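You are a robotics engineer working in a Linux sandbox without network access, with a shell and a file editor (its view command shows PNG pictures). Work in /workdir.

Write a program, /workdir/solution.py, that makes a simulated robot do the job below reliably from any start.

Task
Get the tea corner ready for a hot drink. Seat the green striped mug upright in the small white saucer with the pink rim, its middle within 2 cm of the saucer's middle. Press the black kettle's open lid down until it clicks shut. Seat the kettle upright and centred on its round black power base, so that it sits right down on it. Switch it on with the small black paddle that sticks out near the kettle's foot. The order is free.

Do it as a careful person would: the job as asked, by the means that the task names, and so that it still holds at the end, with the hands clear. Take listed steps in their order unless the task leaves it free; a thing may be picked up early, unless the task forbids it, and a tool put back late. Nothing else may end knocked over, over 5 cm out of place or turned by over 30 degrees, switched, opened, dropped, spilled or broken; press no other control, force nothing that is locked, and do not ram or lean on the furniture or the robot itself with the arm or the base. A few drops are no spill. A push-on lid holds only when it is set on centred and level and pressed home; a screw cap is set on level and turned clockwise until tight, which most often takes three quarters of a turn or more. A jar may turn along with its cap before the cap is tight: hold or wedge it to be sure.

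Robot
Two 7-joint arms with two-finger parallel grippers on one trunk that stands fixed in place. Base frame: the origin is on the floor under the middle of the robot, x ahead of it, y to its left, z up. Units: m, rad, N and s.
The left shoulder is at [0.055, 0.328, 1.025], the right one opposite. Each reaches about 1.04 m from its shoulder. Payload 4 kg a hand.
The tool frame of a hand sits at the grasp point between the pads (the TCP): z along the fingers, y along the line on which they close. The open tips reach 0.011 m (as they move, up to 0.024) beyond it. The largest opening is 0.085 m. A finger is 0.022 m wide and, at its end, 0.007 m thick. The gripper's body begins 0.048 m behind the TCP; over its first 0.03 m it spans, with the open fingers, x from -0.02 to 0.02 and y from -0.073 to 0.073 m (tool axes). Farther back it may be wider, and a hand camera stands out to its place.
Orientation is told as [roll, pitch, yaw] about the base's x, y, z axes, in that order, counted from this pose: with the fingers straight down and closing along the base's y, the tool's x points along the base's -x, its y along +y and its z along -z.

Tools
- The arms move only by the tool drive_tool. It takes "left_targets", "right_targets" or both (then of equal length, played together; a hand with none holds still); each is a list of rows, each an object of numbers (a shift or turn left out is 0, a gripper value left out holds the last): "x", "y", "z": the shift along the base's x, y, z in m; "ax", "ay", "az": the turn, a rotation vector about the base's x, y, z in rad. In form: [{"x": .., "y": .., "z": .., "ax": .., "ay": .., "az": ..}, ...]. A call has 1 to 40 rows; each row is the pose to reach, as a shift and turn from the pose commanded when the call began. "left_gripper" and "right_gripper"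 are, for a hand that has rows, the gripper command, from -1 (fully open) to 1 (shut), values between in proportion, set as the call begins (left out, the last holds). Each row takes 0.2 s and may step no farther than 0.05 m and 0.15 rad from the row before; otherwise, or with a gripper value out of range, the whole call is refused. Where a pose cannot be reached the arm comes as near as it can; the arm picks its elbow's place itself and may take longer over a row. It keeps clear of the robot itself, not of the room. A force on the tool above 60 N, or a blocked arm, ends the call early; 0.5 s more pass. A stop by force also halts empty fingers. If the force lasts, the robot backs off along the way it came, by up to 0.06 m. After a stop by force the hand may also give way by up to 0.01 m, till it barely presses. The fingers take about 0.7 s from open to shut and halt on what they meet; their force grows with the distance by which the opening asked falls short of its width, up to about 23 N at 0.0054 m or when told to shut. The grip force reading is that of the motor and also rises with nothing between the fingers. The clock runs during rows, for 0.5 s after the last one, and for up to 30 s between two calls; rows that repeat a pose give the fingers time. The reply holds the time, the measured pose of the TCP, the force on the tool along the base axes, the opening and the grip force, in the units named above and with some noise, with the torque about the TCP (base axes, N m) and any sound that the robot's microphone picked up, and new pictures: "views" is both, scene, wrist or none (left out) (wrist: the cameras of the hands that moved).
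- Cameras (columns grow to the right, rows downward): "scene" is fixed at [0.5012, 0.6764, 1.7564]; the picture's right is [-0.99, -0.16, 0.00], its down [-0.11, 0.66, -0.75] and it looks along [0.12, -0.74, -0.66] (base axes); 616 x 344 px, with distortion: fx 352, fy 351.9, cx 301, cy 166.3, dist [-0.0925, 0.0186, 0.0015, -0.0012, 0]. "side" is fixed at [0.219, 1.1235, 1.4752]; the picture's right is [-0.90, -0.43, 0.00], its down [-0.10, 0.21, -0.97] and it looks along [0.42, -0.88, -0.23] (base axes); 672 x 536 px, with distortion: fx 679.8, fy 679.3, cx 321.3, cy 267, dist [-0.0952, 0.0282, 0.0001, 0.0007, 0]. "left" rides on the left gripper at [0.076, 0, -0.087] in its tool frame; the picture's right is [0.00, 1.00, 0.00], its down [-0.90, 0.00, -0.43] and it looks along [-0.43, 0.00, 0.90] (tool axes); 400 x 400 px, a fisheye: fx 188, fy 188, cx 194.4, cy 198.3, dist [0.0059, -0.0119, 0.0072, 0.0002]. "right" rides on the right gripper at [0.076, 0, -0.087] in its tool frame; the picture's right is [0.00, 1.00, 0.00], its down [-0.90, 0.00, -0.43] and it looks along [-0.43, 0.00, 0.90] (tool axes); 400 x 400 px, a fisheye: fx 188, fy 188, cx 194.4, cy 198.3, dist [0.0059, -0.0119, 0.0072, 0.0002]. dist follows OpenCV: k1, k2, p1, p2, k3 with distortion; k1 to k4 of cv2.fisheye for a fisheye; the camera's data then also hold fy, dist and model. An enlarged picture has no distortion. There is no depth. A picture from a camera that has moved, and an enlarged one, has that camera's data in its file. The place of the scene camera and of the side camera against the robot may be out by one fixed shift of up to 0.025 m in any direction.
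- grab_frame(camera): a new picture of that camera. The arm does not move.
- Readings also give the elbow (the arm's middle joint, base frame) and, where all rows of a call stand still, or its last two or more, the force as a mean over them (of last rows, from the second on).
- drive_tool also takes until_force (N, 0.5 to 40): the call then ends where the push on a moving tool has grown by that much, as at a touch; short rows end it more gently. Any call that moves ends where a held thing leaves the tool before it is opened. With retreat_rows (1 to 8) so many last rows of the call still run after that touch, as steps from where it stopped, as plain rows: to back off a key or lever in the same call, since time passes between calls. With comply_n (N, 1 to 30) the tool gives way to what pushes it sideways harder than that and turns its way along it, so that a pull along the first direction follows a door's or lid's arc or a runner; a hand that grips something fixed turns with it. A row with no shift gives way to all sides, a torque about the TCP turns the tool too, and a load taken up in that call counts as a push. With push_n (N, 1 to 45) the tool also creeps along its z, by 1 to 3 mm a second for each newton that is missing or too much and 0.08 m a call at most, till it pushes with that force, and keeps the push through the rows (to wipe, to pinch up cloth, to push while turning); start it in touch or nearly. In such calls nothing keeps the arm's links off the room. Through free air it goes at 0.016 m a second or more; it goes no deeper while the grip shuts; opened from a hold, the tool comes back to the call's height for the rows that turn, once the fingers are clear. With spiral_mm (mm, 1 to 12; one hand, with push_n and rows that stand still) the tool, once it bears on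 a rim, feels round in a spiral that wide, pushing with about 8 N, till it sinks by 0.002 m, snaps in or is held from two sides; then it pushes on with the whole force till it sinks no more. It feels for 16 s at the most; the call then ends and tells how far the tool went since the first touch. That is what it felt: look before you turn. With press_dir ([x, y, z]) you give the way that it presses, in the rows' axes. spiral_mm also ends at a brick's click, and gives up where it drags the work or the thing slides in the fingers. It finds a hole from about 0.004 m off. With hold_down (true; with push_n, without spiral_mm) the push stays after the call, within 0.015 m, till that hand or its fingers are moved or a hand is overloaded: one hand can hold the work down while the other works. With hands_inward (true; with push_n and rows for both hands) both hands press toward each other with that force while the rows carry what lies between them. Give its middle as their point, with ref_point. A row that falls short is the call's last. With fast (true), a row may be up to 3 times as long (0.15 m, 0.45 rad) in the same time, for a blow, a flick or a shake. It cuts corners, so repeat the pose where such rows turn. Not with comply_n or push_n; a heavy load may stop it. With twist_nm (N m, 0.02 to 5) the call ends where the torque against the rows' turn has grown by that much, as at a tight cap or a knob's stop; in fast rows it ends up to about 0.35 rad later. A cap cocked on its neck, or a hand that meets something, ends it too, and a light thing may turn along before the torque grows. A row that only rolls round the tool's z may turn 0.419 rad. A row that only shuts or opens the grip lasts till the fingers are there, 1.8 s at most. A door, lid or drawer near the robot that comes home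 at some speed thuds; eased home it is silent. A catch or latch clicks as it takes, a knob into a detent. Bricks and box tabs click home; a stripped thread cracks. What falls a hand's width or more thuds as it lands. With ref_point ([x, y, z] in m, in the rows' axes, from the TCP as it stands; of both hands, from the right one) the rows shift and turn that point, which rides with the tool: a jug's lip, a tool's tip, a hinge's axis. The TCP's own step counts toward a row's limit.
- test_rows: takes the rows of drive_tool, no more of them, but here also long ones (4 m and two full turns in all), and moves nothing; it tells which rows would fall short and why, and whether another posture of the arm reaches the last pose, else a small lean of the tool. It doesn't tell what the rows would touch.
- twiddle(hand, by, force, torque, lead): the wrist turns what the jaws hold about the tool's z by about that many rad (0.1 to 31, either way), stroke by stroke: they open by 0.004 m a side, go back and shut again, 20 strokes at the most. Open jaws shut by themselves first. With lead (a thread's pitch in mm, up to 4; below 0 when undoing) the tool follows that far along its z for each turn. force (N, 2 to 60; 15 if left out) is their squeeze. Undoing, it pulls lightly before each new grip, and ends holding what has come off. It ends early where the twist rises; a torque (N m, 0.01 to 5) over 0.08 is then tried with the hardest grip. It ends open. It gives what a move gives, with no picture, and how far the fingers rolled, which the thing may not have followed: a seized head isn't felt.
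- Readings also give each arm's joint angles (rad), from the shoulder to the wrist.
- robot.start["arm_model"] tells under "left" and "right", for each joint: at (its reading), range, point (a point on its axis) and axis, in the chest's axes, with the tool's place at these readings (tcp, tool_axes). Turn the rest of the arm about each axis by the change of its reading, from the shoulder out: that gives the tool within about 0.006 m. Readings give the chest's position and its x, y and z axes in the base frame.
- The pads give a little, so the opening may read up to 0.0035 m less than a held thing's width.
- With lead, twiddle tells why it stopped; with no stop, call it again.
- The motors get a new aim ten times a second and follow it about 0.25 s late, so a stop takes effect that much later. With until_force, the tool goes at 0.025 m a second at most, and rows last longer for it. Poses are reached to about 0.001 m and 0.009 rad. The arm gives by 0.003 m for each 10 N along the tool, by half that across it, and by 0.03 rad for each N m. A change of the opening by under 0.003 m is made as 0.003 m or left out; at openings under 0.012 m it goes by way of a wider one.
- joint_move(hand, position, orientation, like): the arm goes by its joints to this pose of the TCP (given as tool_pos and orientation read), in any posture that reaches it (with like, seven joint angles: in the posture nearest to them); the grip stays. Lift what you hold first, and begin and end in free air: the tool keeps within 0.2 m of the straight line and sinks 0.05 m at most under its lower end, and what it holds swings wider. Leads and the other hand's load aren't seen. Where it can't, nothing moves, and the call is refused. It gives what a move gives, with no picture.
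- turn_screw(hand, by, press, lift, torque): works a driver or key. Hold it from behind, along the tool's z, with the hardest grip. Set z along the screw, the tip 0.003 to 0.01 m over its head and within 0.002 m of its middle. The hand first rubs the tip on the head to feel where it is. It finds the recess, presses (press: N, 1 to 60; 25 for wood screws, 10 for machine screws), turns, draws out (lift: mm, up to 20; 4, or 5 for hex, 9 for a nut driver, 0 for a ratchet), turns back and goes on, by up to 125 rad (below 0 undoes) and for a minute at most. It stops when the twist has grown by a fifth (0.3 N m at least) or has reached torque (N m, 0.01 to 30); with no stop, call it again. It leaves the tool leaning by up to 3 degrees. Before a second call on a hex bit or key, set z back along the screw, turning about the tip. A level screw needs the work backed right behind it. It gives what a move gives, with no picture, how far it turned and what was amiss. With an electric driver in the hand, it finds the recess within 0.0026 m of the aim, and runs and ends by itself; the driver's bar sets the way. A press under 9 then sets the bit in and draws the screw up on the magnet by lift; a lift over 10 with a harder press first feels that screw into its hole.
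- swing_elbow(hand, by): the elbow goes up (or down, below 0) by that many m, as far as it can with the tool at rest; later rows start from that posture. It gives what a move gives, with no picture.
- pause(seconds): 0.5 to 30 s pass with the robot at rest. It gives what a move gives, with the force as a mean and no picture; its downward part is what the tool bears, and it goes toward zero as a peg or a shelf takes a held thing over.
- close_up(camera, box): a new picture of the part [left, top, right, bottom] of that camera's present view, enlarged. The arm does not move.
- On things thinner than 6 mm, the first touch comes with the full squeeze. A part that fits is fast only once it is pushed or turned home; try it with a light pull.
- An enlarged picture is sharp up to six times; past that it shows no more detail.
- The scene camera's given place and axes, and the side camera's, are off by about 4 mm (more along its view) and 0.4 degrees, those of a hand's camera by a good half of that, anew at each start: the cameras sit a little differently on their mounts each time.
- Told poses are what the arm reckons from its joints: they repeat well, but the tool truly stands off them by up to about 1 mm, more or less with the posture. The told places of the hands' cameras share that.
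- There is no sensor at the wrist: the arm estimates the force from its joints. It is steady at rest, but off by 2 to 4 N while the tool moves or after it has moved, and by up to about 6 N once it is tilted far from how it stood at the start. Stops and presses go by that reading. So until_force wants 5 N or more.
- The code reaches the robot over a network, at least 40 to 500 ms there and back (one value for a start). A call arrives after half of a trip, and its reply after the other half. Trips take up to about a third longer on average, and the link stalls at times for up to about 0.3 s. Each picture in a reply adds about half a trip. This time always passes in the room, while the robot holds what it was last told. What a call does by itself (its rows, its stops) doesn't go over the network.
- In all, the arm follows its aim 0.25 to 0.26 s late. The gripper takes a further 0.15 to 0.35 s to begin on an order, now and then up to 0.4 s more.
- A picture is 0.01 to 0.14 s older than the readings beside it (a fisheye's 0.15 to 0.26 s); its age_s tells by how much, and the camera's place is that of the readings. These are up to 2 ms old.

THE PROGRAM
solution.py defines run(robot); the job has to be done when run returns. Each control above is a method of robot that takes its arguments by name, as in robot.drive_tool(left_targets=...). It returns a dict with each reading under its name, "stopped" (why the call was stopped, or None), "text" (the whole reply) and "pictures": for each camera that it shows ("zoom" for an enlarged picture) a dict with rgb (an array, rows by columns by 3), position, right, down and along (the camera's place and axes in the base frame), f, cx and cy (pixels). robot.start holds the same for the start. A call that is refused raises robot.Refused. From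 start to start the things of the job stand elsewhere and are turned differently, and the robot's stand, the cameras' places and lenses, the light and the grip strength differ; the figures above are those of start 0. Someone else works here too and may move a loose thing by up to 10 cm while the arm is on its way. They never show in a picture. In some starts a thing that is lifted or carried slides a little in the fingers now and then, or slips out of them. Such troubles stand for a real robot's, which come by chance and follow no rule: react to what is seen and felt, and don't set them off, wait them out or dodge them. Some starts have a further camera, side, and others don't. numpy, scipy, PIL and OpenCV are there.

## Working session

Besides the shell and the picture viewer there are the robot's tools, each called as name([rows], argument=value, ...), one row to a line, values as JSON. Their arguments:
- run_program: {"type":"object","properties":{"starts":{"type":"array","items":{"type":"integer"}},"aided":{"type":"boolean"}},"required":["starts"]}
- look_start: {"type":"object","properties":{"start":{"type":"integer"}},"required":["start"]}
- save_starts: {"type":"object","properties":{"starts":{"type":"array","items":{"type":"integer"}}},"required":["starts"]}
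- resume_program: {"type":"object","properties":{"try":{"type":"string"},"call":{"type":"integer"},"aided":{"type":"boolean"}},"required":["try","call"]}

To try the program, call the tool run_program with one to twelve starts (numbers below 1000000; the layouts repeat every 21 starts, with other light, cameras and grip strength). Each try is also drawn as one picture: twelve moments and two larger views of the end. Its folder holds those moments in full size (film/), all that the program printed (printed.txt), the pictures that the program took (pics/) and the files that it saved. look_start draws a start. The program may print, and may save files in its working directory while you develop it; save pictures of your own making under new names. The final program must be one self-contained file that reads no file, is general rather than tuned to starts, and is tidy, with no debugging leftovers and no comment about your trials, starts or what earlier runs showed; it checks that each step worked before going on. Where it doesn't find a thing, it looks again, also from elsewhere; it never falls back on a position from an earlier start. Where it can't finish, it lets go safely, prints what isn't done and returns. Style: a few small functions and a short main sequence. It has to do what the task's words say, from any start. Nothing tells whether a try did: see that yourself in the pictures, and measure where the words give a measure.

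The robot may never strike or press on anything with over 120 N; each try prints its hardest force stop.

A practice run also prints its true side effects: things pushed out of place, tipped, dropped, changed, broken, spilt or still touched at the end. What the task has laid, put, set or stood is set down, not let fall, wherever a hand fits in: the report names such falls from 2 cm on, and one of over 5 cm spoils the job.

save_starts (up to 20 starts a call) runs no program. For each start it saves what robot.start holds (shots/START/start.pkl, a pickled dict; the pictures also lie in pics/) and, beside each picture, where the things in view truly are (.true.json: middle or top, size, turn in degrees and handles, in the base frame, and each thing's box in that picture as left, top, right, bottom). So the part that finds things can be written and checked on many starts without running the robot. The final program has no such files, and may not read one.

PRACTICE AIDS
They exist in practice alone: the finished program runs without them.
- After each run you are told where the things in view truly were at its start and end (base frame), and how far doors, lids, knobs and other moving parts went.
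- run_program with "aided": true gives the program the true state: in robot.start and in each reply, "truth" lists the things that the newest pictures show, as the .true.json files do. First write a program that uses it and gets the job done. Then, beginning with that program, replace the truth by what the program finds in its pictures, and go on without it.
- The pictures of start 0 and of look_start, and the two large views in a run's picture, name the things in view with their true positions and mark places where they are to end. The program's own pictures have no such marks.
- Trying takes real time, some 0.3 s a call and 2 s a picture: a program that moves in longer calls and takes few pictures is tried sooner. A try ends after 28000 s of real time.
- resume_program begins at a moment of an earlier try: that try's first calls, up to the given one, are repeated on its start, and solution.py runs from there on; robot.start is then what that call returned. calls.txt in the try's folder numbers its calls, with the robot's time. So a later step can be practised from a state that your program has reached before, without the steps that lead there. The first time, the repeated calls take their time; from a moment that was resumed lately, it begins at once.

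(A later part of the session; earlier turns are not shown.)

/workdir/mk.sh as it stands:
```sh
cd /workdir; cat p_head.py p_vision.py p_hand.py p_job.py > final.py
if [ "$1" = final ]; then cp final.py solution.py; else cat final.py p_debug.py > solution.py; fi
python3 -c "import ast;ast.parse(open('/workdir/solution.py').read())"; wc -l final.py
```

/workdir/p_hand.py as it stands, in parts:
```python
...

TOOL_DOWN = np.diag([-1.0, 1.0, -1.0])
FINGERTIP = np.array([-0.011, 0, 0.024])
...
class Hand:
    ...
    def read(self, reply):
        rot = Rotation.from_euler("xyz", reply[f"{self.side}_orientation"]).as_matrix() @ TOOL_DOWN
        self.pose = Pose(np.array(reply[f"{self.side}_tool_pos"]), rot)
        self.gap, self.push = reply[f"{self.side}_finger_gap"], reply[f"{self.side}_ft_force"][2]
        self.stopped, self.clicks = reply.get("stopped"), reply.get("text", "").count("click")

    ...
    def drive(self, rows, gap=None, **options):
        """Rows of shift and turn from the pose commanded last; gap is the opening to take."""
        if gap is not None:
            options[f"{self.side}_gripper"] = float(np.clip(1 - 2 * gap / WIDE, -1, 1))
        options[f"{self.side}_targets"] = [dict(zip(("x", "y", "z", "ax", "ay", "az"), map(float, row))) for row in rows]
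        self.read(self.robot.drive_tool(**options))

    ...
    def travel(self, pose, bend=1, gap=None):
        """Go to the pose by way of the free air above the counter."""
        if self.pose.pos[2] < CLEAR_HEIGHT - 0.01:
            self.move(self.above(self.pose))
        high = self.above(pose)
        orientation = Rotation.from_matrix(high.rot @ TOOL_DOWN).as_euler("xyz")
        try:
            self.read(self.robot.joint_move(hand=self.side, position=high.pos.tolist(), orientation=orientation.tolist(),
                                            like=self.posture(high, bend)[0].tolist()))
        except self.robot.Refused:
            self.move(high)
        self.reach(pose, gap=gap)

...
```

View /workdir/v/a.png

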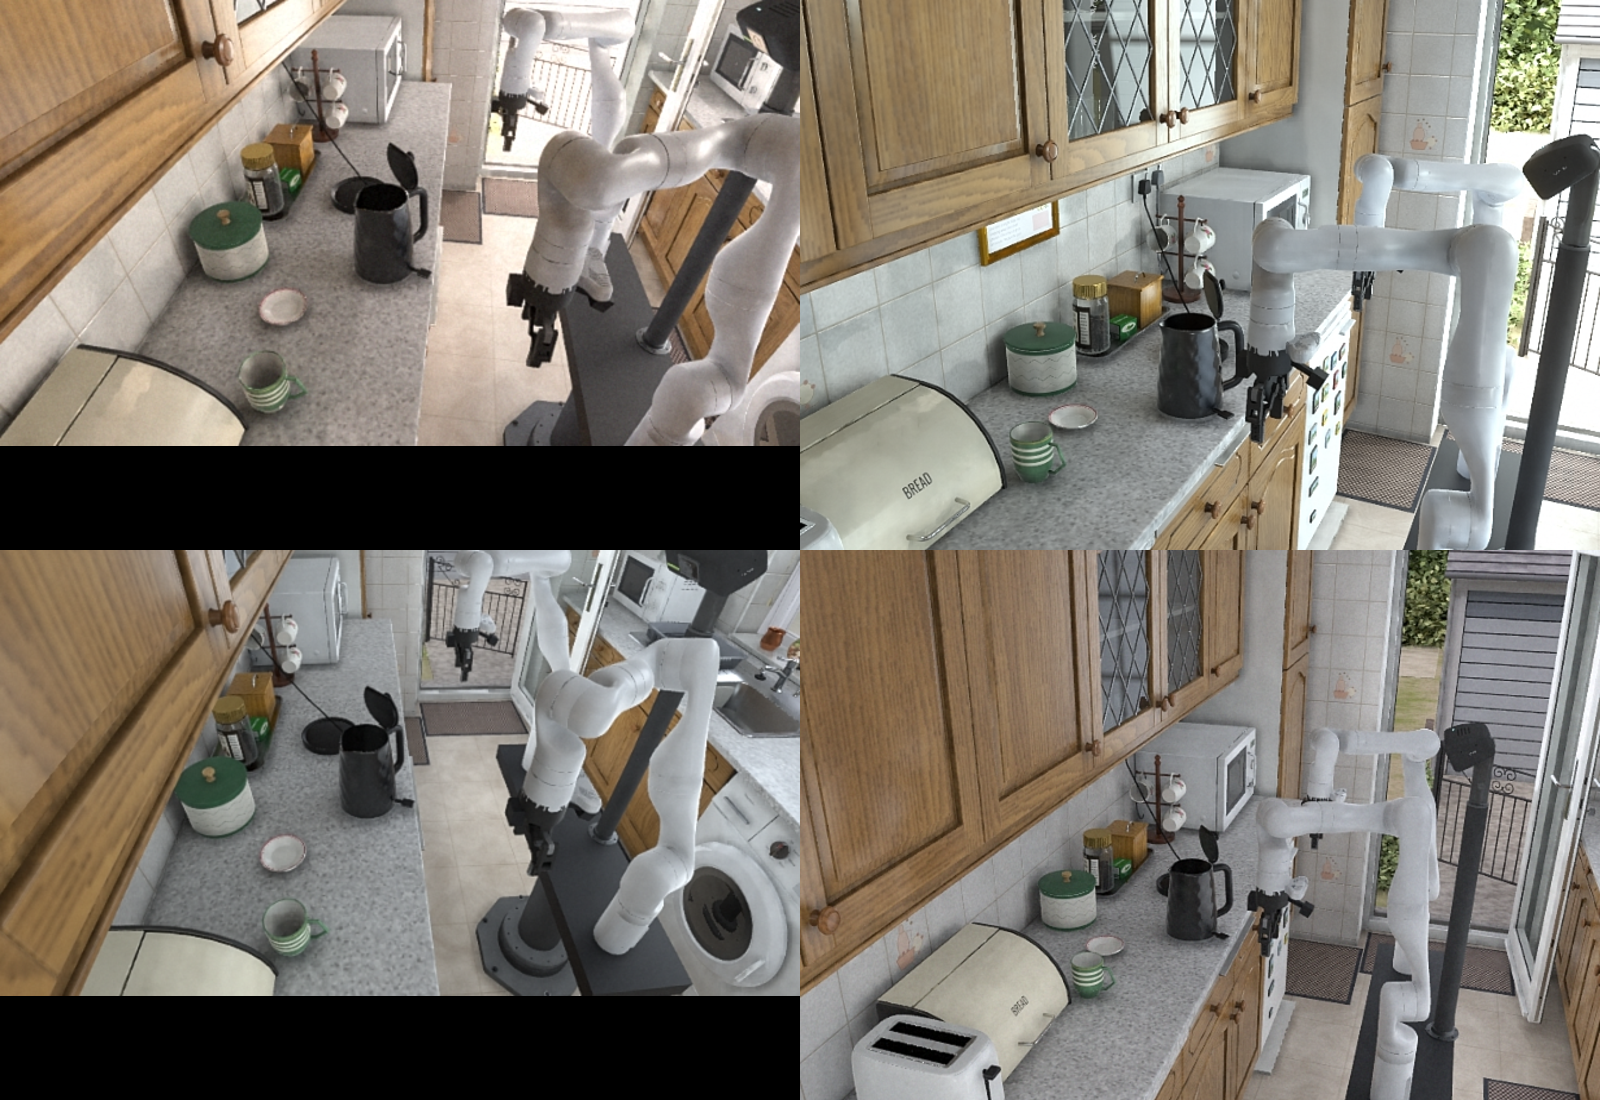

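```bash
cd /workdir && python3 - <<'E'
p='/workdir/p_hand.py'; s=open(p).read()
a='''        options[f"{self.side}_targets"] = [dict(zip(("x", "y", "z", "ax", "ay", "az"), map(float, row))) for row in rows]
'''
b='''        options[f"{self.side}_targets"] = [dict(zip(ROW_NAMES, map(float, row))) for row in rows]
'''
assert a in s; s=s.replace(a,b)
a='''TOOL_DOWN = np.diag'''
b='''ROW_NAMES = "x", "y", "z", "ax", "ay", "az"
TOOL_DOWN = np.diag'''
assert a in s; s=s.replace(a,b,1)
a='''        orientation = Rotation.from_matrix(high.rot @ TOOL_DOWN).as_euler("xyz")
        try:
            self.read(self.robot.joint_move(hand=self.side, position=high.pos.tolist(), orientation=orientation.tolist(),
'''
b='''        orientation = Rotation.from_matrix(high.rot @ TOOL_DOWN).as_euler("xyz").tolist()
        try:
            self.read(self.robot.joint_move(hand=self.side, position=high.pos.tolist(), orientation=orientation,
'''
assert a in s; s=s.replace(a,b)
open(p,'w').write(s)
E
sh mk.sh final; awk 'length>120{print FILENAME": "FNR": "length}' solution.py; cmp final.py solution.py && echo clean
```

```text
766 final.py
clean
```

run_program(starts=[100,101,102,103,104,105,106,107,108,109,110,111])

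```text
start 100: the program ran to its end; ended at 387 s after 188 calls; force stops 0; side effects: none; picture: runs/020_start100/film.png
truly, at the start (base frame, m): green mug middle [0.794, 0.398, 0.993], turned 180.0 degrees; rose saucer middle [0.857, 0.19, 0.955], turned 30.0 degrees; kettle lid middle [0.624, -0.019, 1.209], turned to 81.9 degrees (shut 0.0, open 82.0); kettle middle [0.641, -0.004, 1.047], turned -139.0 degrees; kettle base top [0.776, -0.26, 0.962], turned 12.0 degrees; kettle switch middle [0.562, 0.051, 0.967], turned to -0.0 degrees (shut 0.0, open 14.0); kettle base middle [0.776, -0.26, 0.956], turned 82.0 degrees
truly, at the end (base frame, m): green mug middle [0.862, 0.396, 0.993], turned -180.0 degrees; rose saucer middle [0.857, 0.19, 0.955], turned 30.0 degrees; kettle lid middle [0.794, -0.266, 1.174], turned to -0.0 degrees (shut 0.0, open 82.0); kettle middle [0.773, -0.29, 1.07], turned -128.0 degrees; kettle base top [0.787, -0.274, 0.962], turned 17.0 degrees; kettle switch middle [0.682, -0.255, 0.982], turned to 14.0 degrees (shut 0.0, open 14.0)
truly, parts that move: kettle lid turns from 0 (shut) to 82 (open) degrees: 81.9 at the start, -0 to 81.9 on the way, -0 at the end; kettle switch turns from 0 (shut) to 14 (open) degrees: -0 at the start, -0 to 14 on the way, 14 at the end; pull-out table slides from 0 (shut) to 340 (open) mm: 0 at the start, 0 to 0 on the way, 0 at the end; odds drawer slides from 0 (shut) to 350 (open) mm: 0 at the start, 0 to 0 on the way, 0 at the end; egg cup drawer slides from 0 (shut) to 350 (open) mm: 0 at the start, 0 to 0 on the way, 0 at the end; tea box lid turns from 0 (shut) to 92 (open) degrees: -0 at the start, -0 to -0 on the way, -0 at the end; bread bin lid turns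 from 0 (shut) to 78 (open) degrees: -0 at the start, -0 to -0 on the way, -0 at the end; cutlery drawer slides from 0 (shut) to 350 (open) mm: 0 at the start, 0 to 0 on the way, 0 at the end
Seat the mug in the saucer: the left hand was held up (stopped in row 8 (left hand): the force on the tool changed by as much as was asked; the commanded pose now lies on the row's line, as far along as the tool got).
Seat the mug in the saucer: the left hand was held up (stopped in row 8 (left hand): the force on the tool changed by as much as was asked; the commanded pose now lies on the row's line, as far along as the tool got).
Seat the mug in the saucer: the left hand was held up (stopped in row 8 (left hand): the force on the tool changed by as much as was asked; the commanded pose now lies on the row's line, as far along as the tool got).
Seat the mug in the saucer: the left hand was held up (stopped in row 8 (left hand): the force on the tool changed by as much as was asked; the commanded pose now lies on the row's line, as far along as the tool got).
Not done: Seat the mug in the saucer; Get the kettle right down on its base: it is centred, but leans a little.

start 101: the program ran to its end; ended at 318 s after 169 calls; force stops 0; side effects: none; picture: runs/020_start101/film.png
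truly, at the start (base frame, m): green mug middle [0.759, 0.39, 0.993], turned 180.0 degrees; rose saucer middle [0.815, -0.026, 0.955], turned 0.0 degrees; kettle lid middle [0.628, -0.004, 1.209], turned to 81.9 degrees (shut 0.0, open 82.0); kettle middle [0.627, -0.026, 1.047], turned 87.0 degrees; kettle base top [0.731, -0.381, 0.962], turned -64.0 degrees; kettle switch middle [0.721, -0.007, 0.967], turned to -0.0 degrees (shut 0.0, open 14.0); kettle base middle [0.731, -0.381, 0.956], turned 6.0 degrees
truly, at the end (base frame, m): green mug middle [0.801, -0.014, 1.0], turned 139.0 degrees; rose saucer middle [0.815, -0.026, 0.955], turned 0.0 degrees; kettle lid middle [0.73, -0.383, 1.17], turned to -0.0 degrees (shut 0.0, open 82.0); kettle middle [0.706, -0.374, 1.063], turned 161.0 degrees; kettle base top [0.731, -0.381, 0.962], turned -64.0 degrees; kettle switch middle [0.713, -0.279, 0.974], turned to 14.0 degrees (shut 0.0, open 14.0); kettle base middle [0.731, -0.381, 0.956], turned 6.0 degrees
truly, parts that move: kettle lid turns from 0 (shut) to 82 (open) degrees: 81.9 at the start, -0 to 81.9 on the way, -0 at the end; kettle switch turns from 0 (shut) to 14 (open) degrees: -0 at the start, -0 to 14 on the way, 14 at the end; pull-out table slides from 0 (shut) to 340 (open) mm: 0 at the start, 0 to 0 on the way, 0 at the end; strip lamp switch turns from 0 (shut) to 18 (open) degrees: 0 at the start, 0 to 0 on the way, 0 at the end; odds drawer slides from 0 (shut) to 350 (open) mm: 0 at the start, 0 to 0 on the way, 0 at the end; egg cup drawer slides from 0 (shut) to 350 (open) mm: 0 at the start, 0 to 0 on the way, 0 at the end; tea box lid turns from 0 (shut) to 92 (open) degrees: -0 at the start, -0 to -0 on the way, -0 at the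 end; left microwave door turns from 0 (shut) to 100 (open) degrees: 0 at the start, 0 to 0 on the way, 0 at the end
The tea corner is ready.

start 102: the program ran to its end; ended at 261 s after 147 calls; force stops 0; side effects: none; picture: runs/020_start102/film.png
truly, at the start (base frame, m): green mug middle [0.65, 0.397, 0.993], turned 180.0 degrees; rose saucer middle [0.747, 0.167, 0.955], turned -165.0 degrees; kettle lid middle [0.606, -0.103, 1.209], turned to 81.9 degrees (shut 0.0, open 82.0); kettle middle [0.623, -0.088, 1.047], turned -140.0 degrees; kettle base top [0.767, -0.397, 0.962], turned 90.0 degrees; kettle switch middle [0.544, -0.033, 0.967], turned to -0.0 degrees (shut 0.0, open 14.0); kettle base middle [0.767, -0.397, 0.956], turned 160.0 degrees
truly, at the end (base frame, m): green mug middle [0.731, 0.178, 1.0], turned 146.0 degrees; rose saucer middle [0.747, 0.167, 0.955], turned -165.0 degrees; kettle lid middle [0.767, -0.401, 1.17], turned to -0.0 degrees (shut 0.0, open 82.0); kettle middle [0.751, -0.42, 1.063], turned -130.0 degrees; kettle base top [0.767, -0.397, 0.962], turned 90.0 degrees; kettle switch middle [0.665, -0.379, 0.974], turned to 14.0 degrees (shut 0.0, open 14.0)
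truly, parts that move: kettle lid turns from 0 (shut) to 82 (open) degrees: 81.9 at the start, -0 to 81.9 on the way, -0 at the end; kettle switch turns from 0 (shut) to 14 (open) degrees: -0 at the start, -0 to 14 on the way, 14 at the end; pull-out table slides from 0 (shut) to 340 (open) mm: 0 at the start, 0 to 0 on the way, 0 at the end; odds drawer slides from 0 (shut) to 350 (open) mm: 0 at the start, 0 to 0 on the way, 0 at the end; egg cup drawer slides from 0 (shut) to 350 (open) mm: 0 at the start, 0 to 0 on the way, 0 at the end; tea box lid turns from 0 (shut) to 92 (open) degrees: -0 at the start, -0 to -0 on the way, -0 at the end; bread bin lid turns from 0 (shut) to 78 (open) degrees: -0 at the start, -0 to -0 on the way, -0 at the end; cutlery drawer slides from 0 (shut) to 350 (open) mm: 0 at the start, 0 to 0 on the way, 0 at the end
The tea corner is ready.

start 103: the program ran to its end; ended at 259 s after 148 calls; force stops 0; side effects: none; picture: runs/020_start103/film.png
truly, at the start (base frame, m): green mug middle [0.538, 0.323, 0.993], turned 180.0 degrees; rose saucer middle [0.746, 0.05, 0.955], turned -166.0 degrees; kettle lid middle [0.544, -0.08, 1.209], turned to 81.9 degrees (shut 0.0, open 82.0); kettle middle [0.566, -0.08, 1.047], turned 180.0 degrees; kettle base top [0.735, -0.416, 0.962], turned 39.0 degrees; kettle switch middle [0.542, 0.013, 0.967], turned to -0.0 degrees (shut 0.0, open 14.0); kettle base middle [0.735, -0.416, 0.956], turned 109.0 degrees
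truly, at the end (base frame, m): green mug middle [0.731, 0.061, 1.0], turned 145.0 degrees; rose saucer middle [0.746, 0.05, 0.955], turned -166.0 degrees; kettle lid middle [0.732, -0.412, 1.17], turned to -0.0 degrees (shut 0.0, open 82.0); kettle middle [0.709, -0.404, 1.063], turned 161.0 degrees; kettle base top [0.735, -0.416, 0.962], turned 39.0 degrees; kettle switch middle [0.716, -0.309, 0.974], turned to 14.0 degrees (shut 0.0, open 14.0); kettle base middle [0.735, -0.416, 0.956], turned 109.0 degrees
truly, parts that move: kettle lid turns from 0 (shut) to 82 (open) degrees: 81.9 at the start, -0 to 81.9 on the way, -0 at the end; kettle switch turns from 0 (shut) to 14 (open) degrees: -0 at the start, -0 to 14 on the way, 14 at the end; pull-out table slides from 0 (shut) to 340 (open) mm: 0 at the start, 0 to 0 on the way, 0 at the end; odds drawer slides from 0 (shut) to 350 (open) mm: 0 at the start, 0 to 0 on the way, 0 at the end; egg cup drawer slides from 0 (shut) to 350 (open) mm: 0 at the start, 0 to 0 on the way, 0 at the end; tea box lid turns from 0 (shut) to 92 (open) degrees: -0 at the start, -0 to -0 on the way, -0 at the end; left microwave door turns from 0 (shut) to 100 (open) degrees: 0 at the start, 0 to 0 on the way, 0 at the end; bread bin lid turns from 0 (shut) to 78 (open) degrees: -0 at the start, -0 to -0 on the way, -0 at the end
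The tea corner is ready.

start 104: the program ran to its end; ended at 258 s after 154 calls; force stops 0; side effects: none; picture: runs/020_start104/film.png
truly, at the start (base frame, m): green mug middle [0.823, 0.279, 0.993], turned 180.0 degrees; rose saucer middle [0.769, 0.052, 0.955], turned 139.0 degrees; kettle lid middle [0.568, -0.155, 1.209], turned to 81.9 degrees (shut 0.0, open 82.0); kettle middle [0.568, -0.177, 1.047], turned 88.0 degrees; kettle base top [0.746, -0.42, 0.962], turned -150.0 degrees; kettle switch middle [0.662, -0.156, 0.967], turned to -0.0 degrees (shut 0.0, open 14.0); kettle base middle [0.746, -0.42, 0.956], turned -80.0 degrees
truly, at the end (base frame, m): green mug middle [0.76, 0.07, 1.0], turned 116.0 degrees; rose saucer middle [0.768, 0.053, 0.955], turned 139.0 degrees; kettle lid middle [0.739, -0.416, 1.17], turned to -0.0 degrees (shut 0.0, open 82.0); kettle middle [0.716, -0.407, 1.063], turned 160.0 degrees; kettle base top [0.746, -0.42, 0.962], turned -150.0 degrees; kettle switch middle [0.725, -0.312, 0.974], turned to 14.0 degrees (shut 0.0, open 14.0)
truly, parts that move: kettle lid turns from 0 (shut) to 82 (open) degrees: 81.9 at the start, -0 to 81.9 on the way, -0 at the end; kettle switch turns from 0 (shut) to 14 (open) degrees: -0 at the start, -0 to 14 on the way, 14 at the end; pull-out table slides from 0 (shut) to 340 (open) mm: 0 at the start, 0 to 0 on the way, 0 at the end; odds drawer slides from 0 (shut) to 350 (open) mm: 0 at the start, 0 to 0 on the way, 0 at the end; egg cup drawer slides from 0 (shut) to 350 (open) mm: 0 at the start, 0 to 0 on the way, 0 at the end; tea box lid turns from 0 (shut) to 92 (open) degrees: -0 at the start, -0 to -0 on the way, -0 at the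 end; left microwave door turns from 0 (shut) to 100 (open) degrees: 0 at the start, 0 to 0 on the way, 0 at the end; bread bin lid turns from 0 (shut) to 78 (open) degrees: -0 at the start, -0 to -0 on the way, -0 at the end
The tea corner is ready.

start 105: the program ran to its end; ended at 273 s after 153 calls; force stops 0; side effects: none; picture: runs/020_start105/film.png
truly, at the start (base frame, m): green mug middle [0.757, 0.305, 0.993], turned 180.0 degrees; rose saucer middle [0.761, 0.11, 0.955], turned 78.0 degrees; kettle lid middle [0.634, -0.06, 1.209], turned to 81.9 degrees (shut 0.0, open 82.0); kettle middle [0.657, -0.063, 1.047], turned 170.0 degrees; kettle base top [0.682, -0.449, 0.962], turned 103.0 degrees; kettle switch middle [0.648, 0.033, 0.967], turned to -0.0 degrees (shut 0.0, open 14.0); kettle base middle [0.682, -0.449, 0.956], turned 173.0 degrees
truly, at the end (base frame, m): green mug middle [0.749, 0.125, 1.0], turned 130.0 degrees; rose saucer middle [0.761, 0.11, 0.955], turned 78.0 degrees; kettle lid middle [0.679, -0.451, 1.17], turned to -0.0 degrees (shut 0.0, open 82.0); kettle middle [0.655, -0.443, 1.063], turned 161.0 degrees; kettle switch middle [0.663, -0.348, 0.974], turned to 14.0 degrees (shut 0.0, open 14.0); kettle base middle [0.682, -0.449, 0.956], turned 173.0 degrees
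truly, parts that move: kettle lid turns from 0 (shut) to 82 (open) degrees: 81.9 at the start, -0 to 81.9 on the way, -0 at the end; kettle switch turns from 0 (shut) to 14 (open) degrees: -0 at the start, -0 to 14 on the way, 14 at the end; pull-out table slides from 0 (shut) to 340 (open) mm: 0 at the start, 0 to 0 on the way, 0 at the end; egg cup drawer slides from 0 (shut) to 350 (open) mm: 0 at the start, 0 to 0 on the way, 0 at the end; odds drawer slides from 0 (shut) to 350 (open) mm: 0 at the start, 0 to 0 on the way, 0 at the end; tea box lid turns from 0 (shut) to 92 (open) degrees: -0 at the start, -0 to -0 on the way, -0 at the end; left microwave door turns from 0 (shut) to 100 (open) degrees: 0 at the start, 0 to 0 on the way, 0 at the end; bread bin lid turns from 0 (shut) to 78 (open) degrees: -0 at the start, -0 to -0 on the way, -0 at the end
The tea corner is ready.

start 106: the program ran to its end; ended at 293 s after 152 calls; force stops 0; side effects: none; picture: runs/020_start106/film.png
truly, at the start (base frame, m): green mug middle [0.612, 0.385, 0.993], turned 180.0 degrees; rose saucer middle [0.716, 0.235, 0.955], turned -20.0 degrees; kettle lid middle [0.578, 0.036, 1.209], turned to 81.9 degrees (shut 0.0, open 82.0); kettle middle [0.6, 0.035, 1.047], turned 176.0 degrees; kettle base top [0.76, -0.209, 0.962], turned 127.0 degrees; kettle switch middle [0.582, 0.13, 0.967], turned to -0.0 degrees (shut 0.0, open 14.0); kettle base middle [0.76, -0.209, 0.956], turned -163.0 degrees
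truly, at the end (base frame, m): green mug middle [0.701, 0.246, 1.0], turned 144.0 degrees; rose saucer middle [0.716, 0.235, 0.955], turned -20.0 degrees; kettle lid middle [0.756, -0.209, 1.17], turned to -0.0 degrees (shut 0.0, open 82.0); kettle middle [0.732, -0.2, 1.063], turned 161.0 degrees; kettle base top [0.76, -0.209, 0.962], turned 127.0 degrees; kettle switch middle [0.741, -0.105, 0.974], turned to 14.0 degrees (shut 0.0, open 14.0)
truly, parts that move: kettle lid turns from 0 (shut) to 82 (open) degrees: 81.9 at the start, -0 to 81.9 on the way, -0 at the end; kettle switch turns from 0 (shut) to 14 (open) degrees: -0 at the start, -0 to 14 on the way, 14 at the end; pull-out table slides from 0 (shut) to 340 (open) mm: 0 at the start, 0 to 0 on the way, 0 at the end; strip lamp switch turns from 0 (shut) to 18 (open) degrees: 0 at the start, 0 to 0 on the way, 0 at the end; odds drawer slides from 0 (shut) to 350 (open) mm: 0 at the start, 0 to 0 on the way, 0 at the end; tea box lid turns from 0 (shut) to 92 (open) degrees: -0 at the start, -0 to -0 on the way, -0 at the end; egg cup drawer slides from 0 (shut) to 350 (open) mm: 0 at the start, 0 to 0 on the way, 0 at the end; bread bin lid turns from 0 (shut) to 78 (open) degrees: -0 at the start, -0 to -0 on the way, -0 at the end
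The tea corner is ready.

start 107: the program ran to its end; ended at 249 s after 164 calls; force stops 0; side effects: none; picture: runs/020_start107/film.png
truly, at the start (base frame, m): green mug middle [0.641, 0.311, 0.993], turned 180.0 degrees; rose saucer middle [0.853, 0.232, 0.955], turned -128.0 degrees; kettle lid middle [0.747, -0.023, 1.209], turned to 81.9 degrees (shut 0.0, open 82.0); kettle middle [0.769, -0.021, 1.047], turned -175.0 degrees; kettle base top [0.814, -0.31, 0.962], turned -11.0 degrees; kettle switch middle [0.736, 0.07, 0.967], turned to -0.0 degrees (shut 0.0, open 14.0)
truly, at the end (base frame, m): green mug middle [0.837, 0.242, 1.0], turned 146.0 degrees; rose saucer middle [0.853, 0.232, 0.955], turned -129.0 degrees; kettle lid middle [0.811, -0.309, 1.17], turned to -0.0 degrees (shut 0.0, open 82.0); kettle middle [0.787, -0.3, 1.063], turned 161.0 degrees; kettle switch middle [0.794, -0.205, 0.974], turned to 14.0 degrees (shut 0.0, open 14.0)
truly, parts that move: kettle lid turns from 0 (shut) to 82 (open) degrees: 81.9 at the start, -0 to 81.9 on the way, -0 at the end; kettle switch turns from 0 (shut) to 14 (open) degrees: -0 at the start, -0 to 14 on the way, 14 at the end; pull-out table slides from 0 (shut) to 340 (open) mm: 0 at the start, 0 to 0 on the way, 0 at the end; tea box lid turns from 0 (shut) to 92 (open) degrees: -0 at the start, -0 to -0 on the way, -0 at the end; egg cup drawer slides from 0 (shut) to 350 (open) mm: 0 at the start, 0 to 0 on the way, 0 at the end; odds drawer slides from 0 (shut) to 350 (open) mm: 0 at the start, 0 to 0 on the way, 0 at the end; left microwave door turns from 0 (shut) to 100 (open) degrees: 0 at the start, 0 to 0 on the way, 0 at the end; bread bin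 lid turns from 0 (shut) to 78 (open) degrees: -0 at the start, -0 to -0 on the way, -0 at the end
The tea corner is ready.

start 108: the program ran to its end; ended at 809 s after 437 calls; force stops 0; side effects: green mug tipped; picture: runs/020_start108/film.png
truly, at the start (base frame, m): green mug middle [0.705, 0.32, 0.993], turned 180.0 degrees; rose saucer middle [0.802, 0.146, 0.955], turned -96.0 degrees; kettle lid middle [0.629, -0.081, 1.209], turned to 81.9 degrees (shut 0.0, open 82.0); kettle middle [0.651, -0.08, 1.047], turned -180.0 degrees; kettle base top [0.724, -0.266, 0.962], turned 120.0 degrees; kettle switch middle [0.627, 0.013, 0.967], turned to -0.0 degrees (shut 0.0, open 14.0); kettle base middle [0.724, -0.266, 0.956], turned -170.0 degrees
truly, at the end (base frame, m): green mug middle [0.771, 0.228, 0.977], turned -171.0 degrees; rose saucer middle [0.817, 0.106, 0.955], turned -90.0 degrees; kettle lid middle [0.72, -0.268, 1.17], turned to -0.0 degrees (shut 0.0, open 82.0); kettle middle [0.697, -0.259, 1.063], turned 159.0 degrees; kettle base top [0.724, -0.266, 0.962], turned 120.0 degrees; kettle switch middle [0.707, -0.164, 0.974], turned to 14.0 degrees (shut 0.0, open 14.0)
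truly, parts that move: kettle lid turns from 0 (shut) to 82 (open) degrees: 81.9 at the start, 0 to 81.9 on the way, -0 at the end; kettle switch turns from 0 (shut) to 14 (open) degrees: -0 at the start, -0 to 14 on the way, 14 at the end; pull-out table slides from 0 (shut) to 340 (open) mm: 0 at the start, 0 to 0 on the way, 0 at the end; egg cup drawer slides from 0 (shut) to 350 (open) mm: 0 at the start, 0 to 0 on the way, 0 at the end; odds drawer slides from 0 (shut) to 350 (open) mm: 0 at the start, 0 to 0 on the way, 0 at the end; bread bin lid turns from 0 (shut) to 78 (open) degrees: -0 at the start, -0 to -0 on the way, -0 at the end; strip lamp switch turns from 0 (shut) to 18 (open) degrees: 0 at the start, 0 to 0 on the way, 0 at the end
Seat the mug in the saucer: the mug can't be found.
Seat the mug in the saucer: the mug can't be found.
Seat the mug in the saucer: the mug can't be found.
Seat the mug in the saucer: the mug can't be found.
Not done: Seat the mug in the saucer.

start 109: the program ran to its end; ended at 262 s after 154 calls; force stops 0; side effects: none; picture: runs/020_start109/film.png
truly, at the start (base frame, m): green mug middle [0.752, 0.363, 0.993], turned 180.0 degrees; rose saucer middle [0.858, 0.086, 0.955], turned -102.0 degrees; kettle lid middle [0.645, -0.109, 1.209], turned to 81.9 degrees (shut 0.0, open 82.0); kettle middle [0.667, -0.103, 1.047], turned -166.0 degrees; kettle base top [0.746, -0.345, 0.962], turned -94.0 degrees; kettle switch middle [0.62, -0.019, 0.967], turned to -0.0 degrees (shut 0.0, open 14.0); kettle base middle [0.746, -0.345, 0.956], turned -24.0 degrees
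truly, at the end (base frame, m): green mug middle [0.843, 0.097, 1.0], turned 146.0 degrees; rose saucer middle [0.858, 0.086, 0.955], turned -102.0 degrees; kettle lid middle [0.744, -0.344, 1.17], turned to -0.0 degrees (shut 0.0, open 82.0); kettle middle [0.72, -0.336, 1.063], turned 162.0 degrees; kettle base top [0.746, -0.345, 0.962], turned -94.0 degrees; kettle switch middle [0.725, -0.241, 0.974], turned to 14.0 degrees (shut 0.0, open 14.0)
truly, parts that move: kettle lid turns from 0 (shut) to 82 (open) degrees: 81.9 at the start, -0 to 81.9 on the way, -0 at the end; kettle switch turns from 0 (shut) to 14 (open) degrees: -0 at the start, -0 to 14 on the way, 14 at the end; pull-out table slides from 0 (shut) to 340 (open) mm: 0 at the start, 0 to 0 on the way, 0 at the end; egg cup drawer slides from 0 (shut) to 350 (open) mm: 0 at the start, 0 to 0 on the way, 0 at the end; odds drawer slides from 0 (shut) to 350 (open) mm: 0 at the start, 0 to 0 on the way, 0 at the end; tea box lid turns from 0 (shut) to 92 (open) degrees: -0 at the start, -0 to -0 on the way, -0 at the end; bread bin lid turns from 0 (shut) to 78 (open) degrees: -0 at the start, -0 to -0 on the way, -0 at the end; cutlery drawer slides from 0 (shut) to 350 (open) mm: 0 at the start, 0 to 0 on the way, 0 at the end
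The tea corner is ready.

start 110: the program ran to its end; ended at 327 s after 159 calls; force stops 0; side effects: none; picture: runs/020_start110/film.png
truly, at the start (base frame, m): green mug middle [0.684, 0.24, 0.993], turned 180.0 degrees; rose saucer middle [0.808, -0.042, 0.955], turned 62.0 degrees; kettle lid middle [0.563, -0.038, 1.209], turned to 81.9 degrees (shut 0.0, open 82.0); kettle middle [0.574, -0.018, 1.047], turned -120.0 degrees; kettle base top [0.643, -0.28, 0.962], turned -111.0 degrees; kettle switch middle [0.481, 0.007, 0.967], turned to -0.0 degrees (shut 0.0, open 14.0); kettle base middle [0.643, -0.28, 0.956], turned -41.0 degrees
truly, at the end (base frame, m): green mug middle [0.793, -0.031, 1.0], turned 145.0 degrees; rose saucer middle [0.808, -0.042, 0.955], turned 62.0 degrees; kettle lid middle [0.642, -0.28, 1.17], turned to -0.0 degrees (shut 0.0, open 82.0); kettle middle [0.625, -0.298, 1.063], turned -131.0 degrees; kettle base top [0.643, -0.28, 0.962], turned -111.0 degrees; kettle switch middle [0.54, -0.256, 0.974], turned to 14.0 degrees (shut 0.0, open 14.0); kettle base middle [0.643, -0.28, 0.956], turned -41.0 degrees
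truly, parts that move: kettle lid turns from 0 (shut) to 82 (open) degrees: 81.9 at the start, -0 to 81.9 on the way, -0 at the end; kettle switch turns from 0 (shut) to 14 (open) degrees: -0 at the start, -0 to 14 on the way, 14 at the end; pull-out table slides from 0 (shut) to 340 (open) mm: 0 at the start, 0 to 0 on the way, 0 at the end; egg cup drawer slides from 0 (shut) to 350 (open) mm: 0 at the start, 0 to 0 on the way, 0 at the end; odds drawer slides from 0 (shut) to 350 (open) mm: 0 at the start, 0 to 0 on the way, 0 at the end; tea box lid turns from 0 (shut) to 92 (open) degrees: -0 at the start, -0 to -0 on the way, -0 at the end
The tea corner is ready.

start 111: the program ran to its end; ended at 256 s after 152 calls; force stops 0; side effects: none; picture: runs/020_start111/film.png
truly, at the start (base frame, m): green mug middle [0.626, 0.3, 0.993], turned 180.0 degrees; rose saucer middle [0.625, 0.013, 0.955], turned -176.0 degrees; kettle lid middle [0.579, -0.131, 1.209], turned to 81.9 degrees (shut 0.0, open 82.0); kettle middle [0.601, -0.13, 1.047], turned -180.0 degrees; kettle base top [0.674, -0.331, 0.962], turned 115.0 degrees; kettle switch middle [0.577, -0.037, 0.967], turned to -0.0 degrees (shut 0.0, open 14.0); kettle base middle [0.674, -0.331, 0.956], turned -175.0 degrees
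truly, at the end (base frame, m): green mug middle [0.615, 0.028, 1.0], turned 131.0 degrees; rose saucer middle [0.627, 0.014, 0.955], turned -175.0 degrees; kettle lid middle [0.673, -0.331, 1.17], turned to -0.0 degrees (shut 0.0, open 82.0); kettle middle [0.649, -0.322, 1.063], turned 161.0 degrees; kettle base top [0.674, -0.331, 0.962], turned 115.0 degrees; kettle switch middle [0.656, -0.227, 0.974], turned to 14.0 degrees (shut 0.0, open 14.0); kettle base middle [0.674, -0.331, 0.956], turned -175.0 degrees
truly, parts that move: kettle lid turns from 0 (shut) to 82 (open) degrees: 81.9 at the start, -0 to 81.9 on the way, -0 at the end; kettle switch turns from 0 (shut) to 14 (open) degrees: -0 at the start, -0 to 14 on the way, 14 at the end; pull-out table slides from 0 (shut) to 340 (open) mm: 0 at the start, 0 to 0 on the way, 0 at the end; egg cup drawer slides from 0 (shut) to 350 (open) mm: 0 at the start, 0 to 0 on the way, 0 at the end; odds drawer slides from 0 (shut) to 350 (open) mm: 0 at the start, 0 to 0 on the way, 0 at the end; bread bin lid turns from 0 (shut) to 78 (open) degrees: -0 at the start, -0 to -0 on the way, -0 at the end; cutlery drawer slides from 0 (shut) to 350 (open) mm: 0 at the start, 0 to 0 on the way, 0 at the end
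The tea corner is ready.
```

View /workdir/runs/020_start108/film.png

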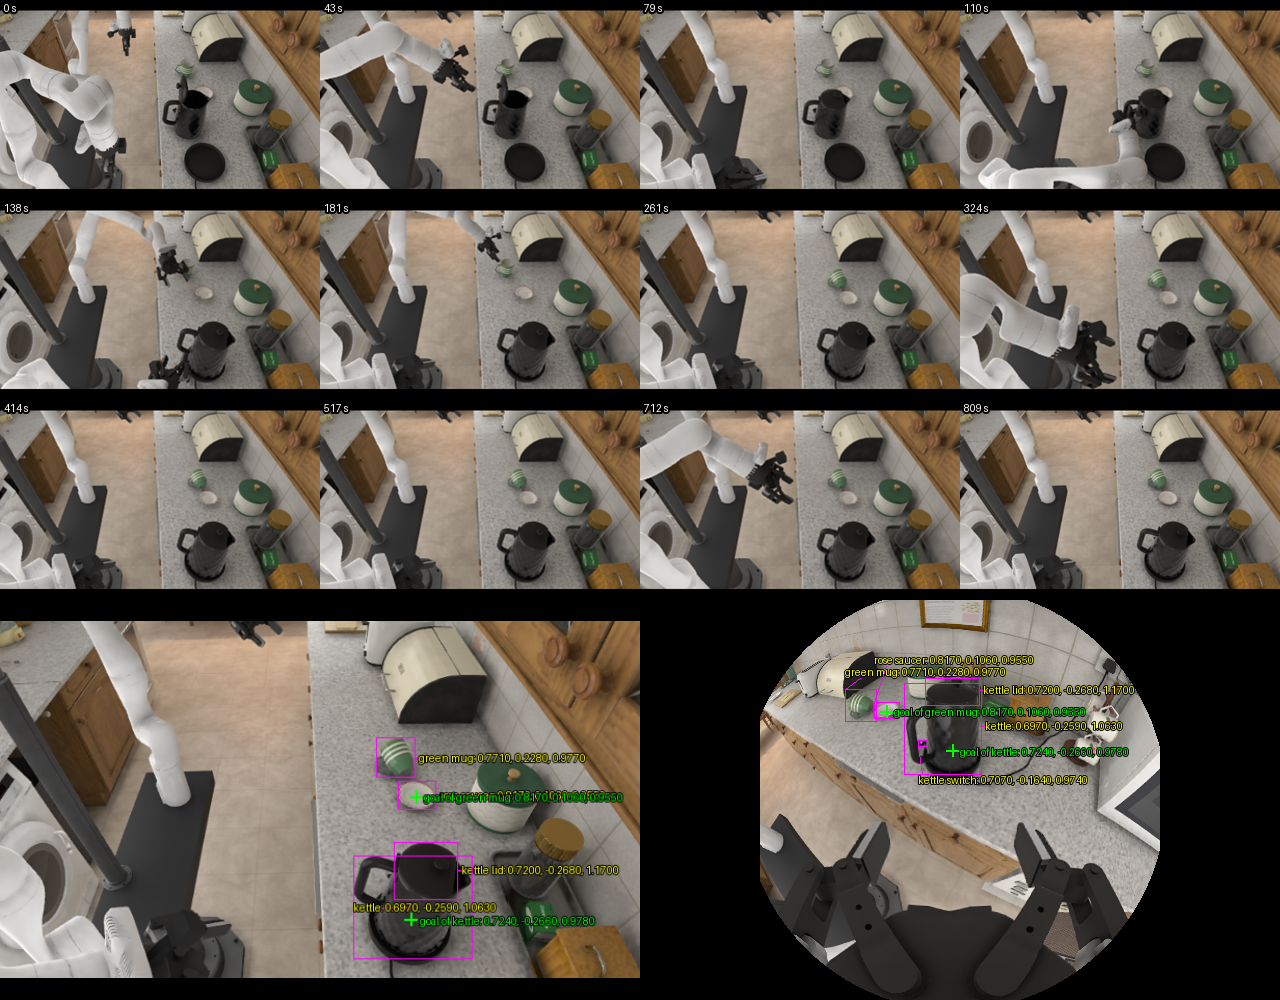

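View /workdir/runs/020_start100/film.png

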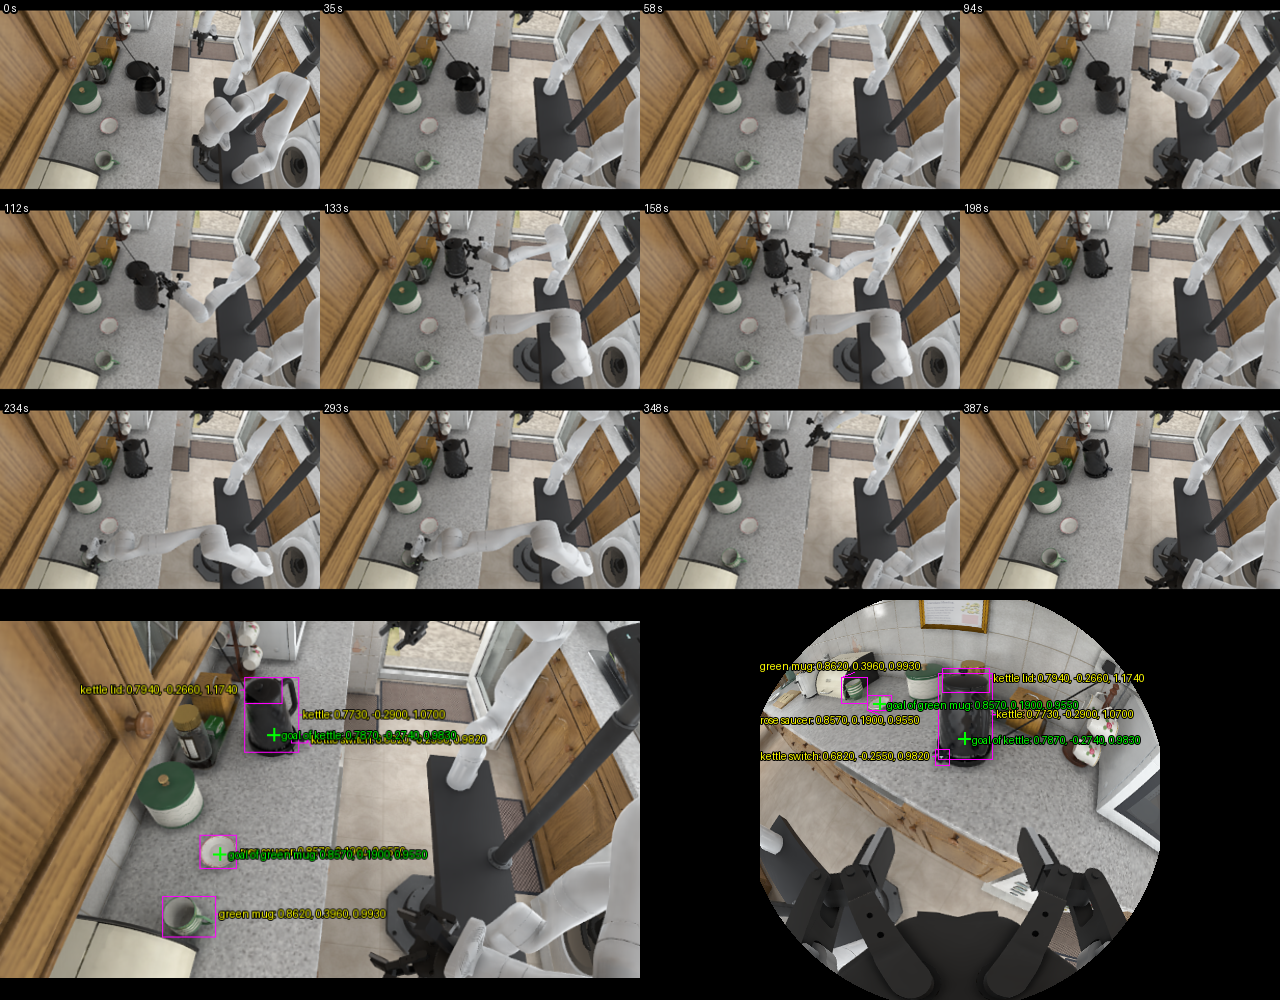

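```bash
cd /workdir && sed -n 85,150p runs/020_start108/calls.txt | cut -c1-200; ls runs/020_start108/pics/*.png | sed 's/.*pics\///' | tr '\n' ' ' | cut -c1-2200
```

```text
85 170.4 s grab_frame
86 170.8 s grab_frame
87 172.1 s close_up
88 172.5 s close_up
89 178.2 s joint_move
90 180.7 s drive_tool
91 181.0 s grab_frame
92 181.4 s close_up
93 184.4 s drive_tool
94 184.7 s grab_frame
95 185.1 s close_up
96 188.9 s drive_tool
97 191.7 s drive_tool
98 193.4 s drive_tool
99 193.7 s grab_frame
100 197.8 s drive_tool
101 198.0 s close_up
102 198.3 s close_up
103 198.8 s grab_frame
104 200.8 s drive_tool
105 201.1 s grab_frame
106 204.0 s drive_tool
107 204.3 s grab_frame
108 206.3 s drive_tool
109 206.5 s close_up
110 207.0 s close_up
111 207.5 s grab_frame
112 207.9 s grab_frame
113 208.6 s close_up
114 208.9 s close_up
115 212.2 s drive_tool
116 214.7 s drive_tool
117 216.7 s drive_tool
118 216.9 s close_up
119 217.3 s close_up
120 218.8 s grab_frame
121 219.2 s grab_frame
122 224.4 s close_up
123 224.8 s close_up
124 226.4 s close_up
125 226.7 s close_up
126 228.9 s drive_tool
127 233.0 s joint_move
128 234.0 s drive_tool
129 241.3 s joint_move
130 242.3 s drive_tool
131 242.6 s close_up
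132 243.0 s close_up
133 244.4 s grab_frame
134 244.7 s grab_frame
135 250.7 s close_up
136 251.1 s close_up
137 252.0 s close_up
138 252.6 s close_up
139 260.6 s joint_move
140 261.5 s drive_tool
141 269.0 s joint_move
142 270.2 s drive_tool
143 270.4 s close_up
144 270.8 s close_up
145 272.1 s grab_frame
146 272.6 s grab_frame
147 277.5 s close_up
148 277.9 s close_up
149 278.7 s close_up
150 279.1 s close_up
000_left.png 000_right.png 000_scene.png 000_side.png 009_left.png 010_right.png 011_zoom.png 013_zoom.png 017_zoom.png 018_right.png 019_left.png 020_right.png 021_zoom.png 023_right.png 025_zoom.png 026_right.png 027_left.png 029_right.png 030_zoom.png 031_right.png 045_zoom.png 046_zoom.png 047_left.png 048_right.png 049_zoom.png 051_zoom.png 055_zoom.png 056_right.png 059_zoom.png 060_right.png 065_zoom.png 066_right.png 068_zoom.png 069_right.png 075_zoom.png 076_right.png 077_zoom.png 078_zoom.png 085_zoom.png 086_right.png 087_zoom.png 088_zoom.png 089_left.png 090_right.png 091_zoom.png 092_zoom.png 101_left.png 102_right.png 103_zoom.png 104_zoom.png 105_left.png 106_right.png 107_zoom.png 109_zoom.png 112_left.png 113_zoom.png 116_left.png 117_zoom.png 122_left.png 124_zoom.png 125_zoom.png 126_left.png 128_left.png 131_left.png 133_zoom.png 134_zoom.png 135_left.png 136_right.png 137_zoom.png 138_zoom.png 143_zoom.png 144_zoom.png 145_left.png 146_right.png 147_zoom.png 148_zoom.png 149_zoom.png 150_zoom.png 158_zoom.png 159_zoom.png 160_left.png 161_right.png 162_zoom.png 163_zoom.png 164_zoom.png 165_zoom.png 171_zoom.png 172_zoom.png 173_left.png 174_right.png 175_zoom.png 177_zoom.png 178_zoom.png 179_zoom.png 185_zoom.png 186_zoom.png 187_left.png 188_right.png 189_zoom.png 190_zoom.png 191_zoom.png 192_zoom.png 198_zoom.png 199_zoom.png 200_left.png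 201_right.png 202_zoom.png 203_zoom.png 204_zoom.png 205_zoom.png 209_zoom.png 210_zoom.png 211_left.png 212_right.png 213_zoom.png 214_zoom.png 215_zoom.png 216_zoom.png 220_zoom.png 221_zoom.png 222_left.png 223_right.png 224_zoom.png 225_zoom.png 226_zoom.png 227_zoom.png 233_zoom.png 234_zoom.png 235_left.png 236_right.png 237_zoom.png 238_zoom.png 239_zoom.png 240_zoom.png 246_zoom.png 247_zoom.png 248_left.png 249_right.png 250_zoom.png 251_zoom.png 252_zoom.png 253_zoom.png 259_zoom.png 260_zoom.png 261_left.png 262_right.png 263_zoom.png 264_zoom.png 265_zoom.png 266_zoom.png 269_zoom.png 270_zoom.png 271_left.png 273_right.png 274_zoom.png 275_zoom.png 276_zoom.png 277_zoom.png 280_zoom.png 281_zoom.png 282_left.png 283_right.png 284_zoom.png 286_zoom.png 287_zoom.png 288_zoom.png 293_zoom.p
```

```bash
cd /workdir && cat > tiles.py <<'E'
import sys,glob
from PIL import Image, ImageDraw
run,a,b=sys.argv[1],int(sys.argv[2]),int(sys.argv[3]); W=int(sys.argv[4]) if len(sys.argv)>4 else 330; N=int(sys.argv[5]) if len(sys.argv)>5 else 5
fs=[f for f in sorted(glob.glob(f'/workdir/runs/{run}/pics/*.png')) if a<=int(f.split('/')[-1][:3])<=b]
im=Image.new('RGB',(W*N,W*((len(fs)+N-1)//N)))
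for i,f in enumerate(fs):
    p=Image.open(f).convert('RGB').resize((W,W)); ImageDraw.Draw(p).text((3,3),f.split('/')[-1],fill='yellow'); im.paste(p,((i%N)*W,(i//N)*W))
im.save('/workdir/v/'+(sys.argv[6] if len(sys.argv)>6 else 'a')+'.png')
E
python3 tiles.py 020_start108 112 146 380 5 a; sed -n 80,135p runs/020_start100/calls.txt | tr '\n' ';'; ls runs/020_start100/pics/*.png | sed 's/.*pics\///' | tr '\n' ' ' | cut -c600-2200
```

```text
80 165.1 s close_up;81 165.8 s close_up;82 168.4 s drive_tool;83 170.0 s drive_tool;84 173.5 s joint_move;85 174.7 s drive_tool;86 176.5 s drive_tool;87 187.1 s joint_move;88 188.8 s drive_tool;89 189.3 s grab_frame;90 190.0 s grab_frame;91 195.0 s close_up;92 195.7 s close_up;93 196.9 s grab_frame;94 197.7 s grab_frame;95 199.3 s close_up;96 200.0 s close_up;97 205.8 s joint_move;98 207.8 s drive_tool;99 208.3 s grab_frame;100 209.0 s close_up;101 210.2 s grab_frame;102 210.9 s grab_frame;103 212.7 s close_up;104 213.5 s close_up;105 215.6 s drive_tool;106 216.0 s close_up;107 216.8 s close_up;108 219.6 s drive_tool;109 221.8 s joint_move;110 223.9 s drive_tool;111 224.4 s grab_frame;112 225.1 s close_up;113 228.5 s drive_tool;114 229.0 s grab_frame;115 229.7 s close_up;116 233.8 s drive_tool;117 236.2 s drive_tool;118 238.3 s drive_tool;119 243.6 s joint_move;120 244.8 s drive_tool;121 245.3 s close_up;122 246.1 s close_up;123 247.3 s close_up;124 248.0 s close_up;125 254.0 s joint_move;126 256.1 s drive_tool;127 256.6 s grab_frame;128 257.3 s close_up;129 260.6 s drive_tool;130 261.1 s grab_frame;131 261.8 s close_up;132 266.0 s drive_tool;133 268.4 s drive_tool;134 270.3 s drive_tool;135 275.7 s joint_move; 096_zoom.png 097_left.png 098_right.png 099_zoom.png 100_zoom.png 110_left.png 111_right.png 112_zoom.png 113_zoom.png 114_left.png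 115_right.png 117_zoom.png 118_zoom.png 121_left.png 123_zoom.png 124_left.png 125_right.png 126_zoom.png 127_zoom.png 129_zoom.png 130_zoom.png 135_left.png 136_zoom.png 138_left.png 139_zoom.png 146_zoom.png 147_zoom.png 148_zoom.png 150_zoom.png 153_left.png 154_zoom.png 157_left.png 158_zoom.png 165_zoom.png 166_zoom.png 167_zoom.png 168_zoom.png 171_left.png 172_zoom.png 175_left.png 176_zoom.png 183_zoom.png 184_zoom.png 185_zoom.png 186_zoom.png 189_zoom.png 190_zoom.png 192_left.png 193_zoom.png 203_zoom.png 204_right.png 206_zoom.png 207_right.png 208_left.png 209_right.png 210_zoom.png 211_right.png 
```

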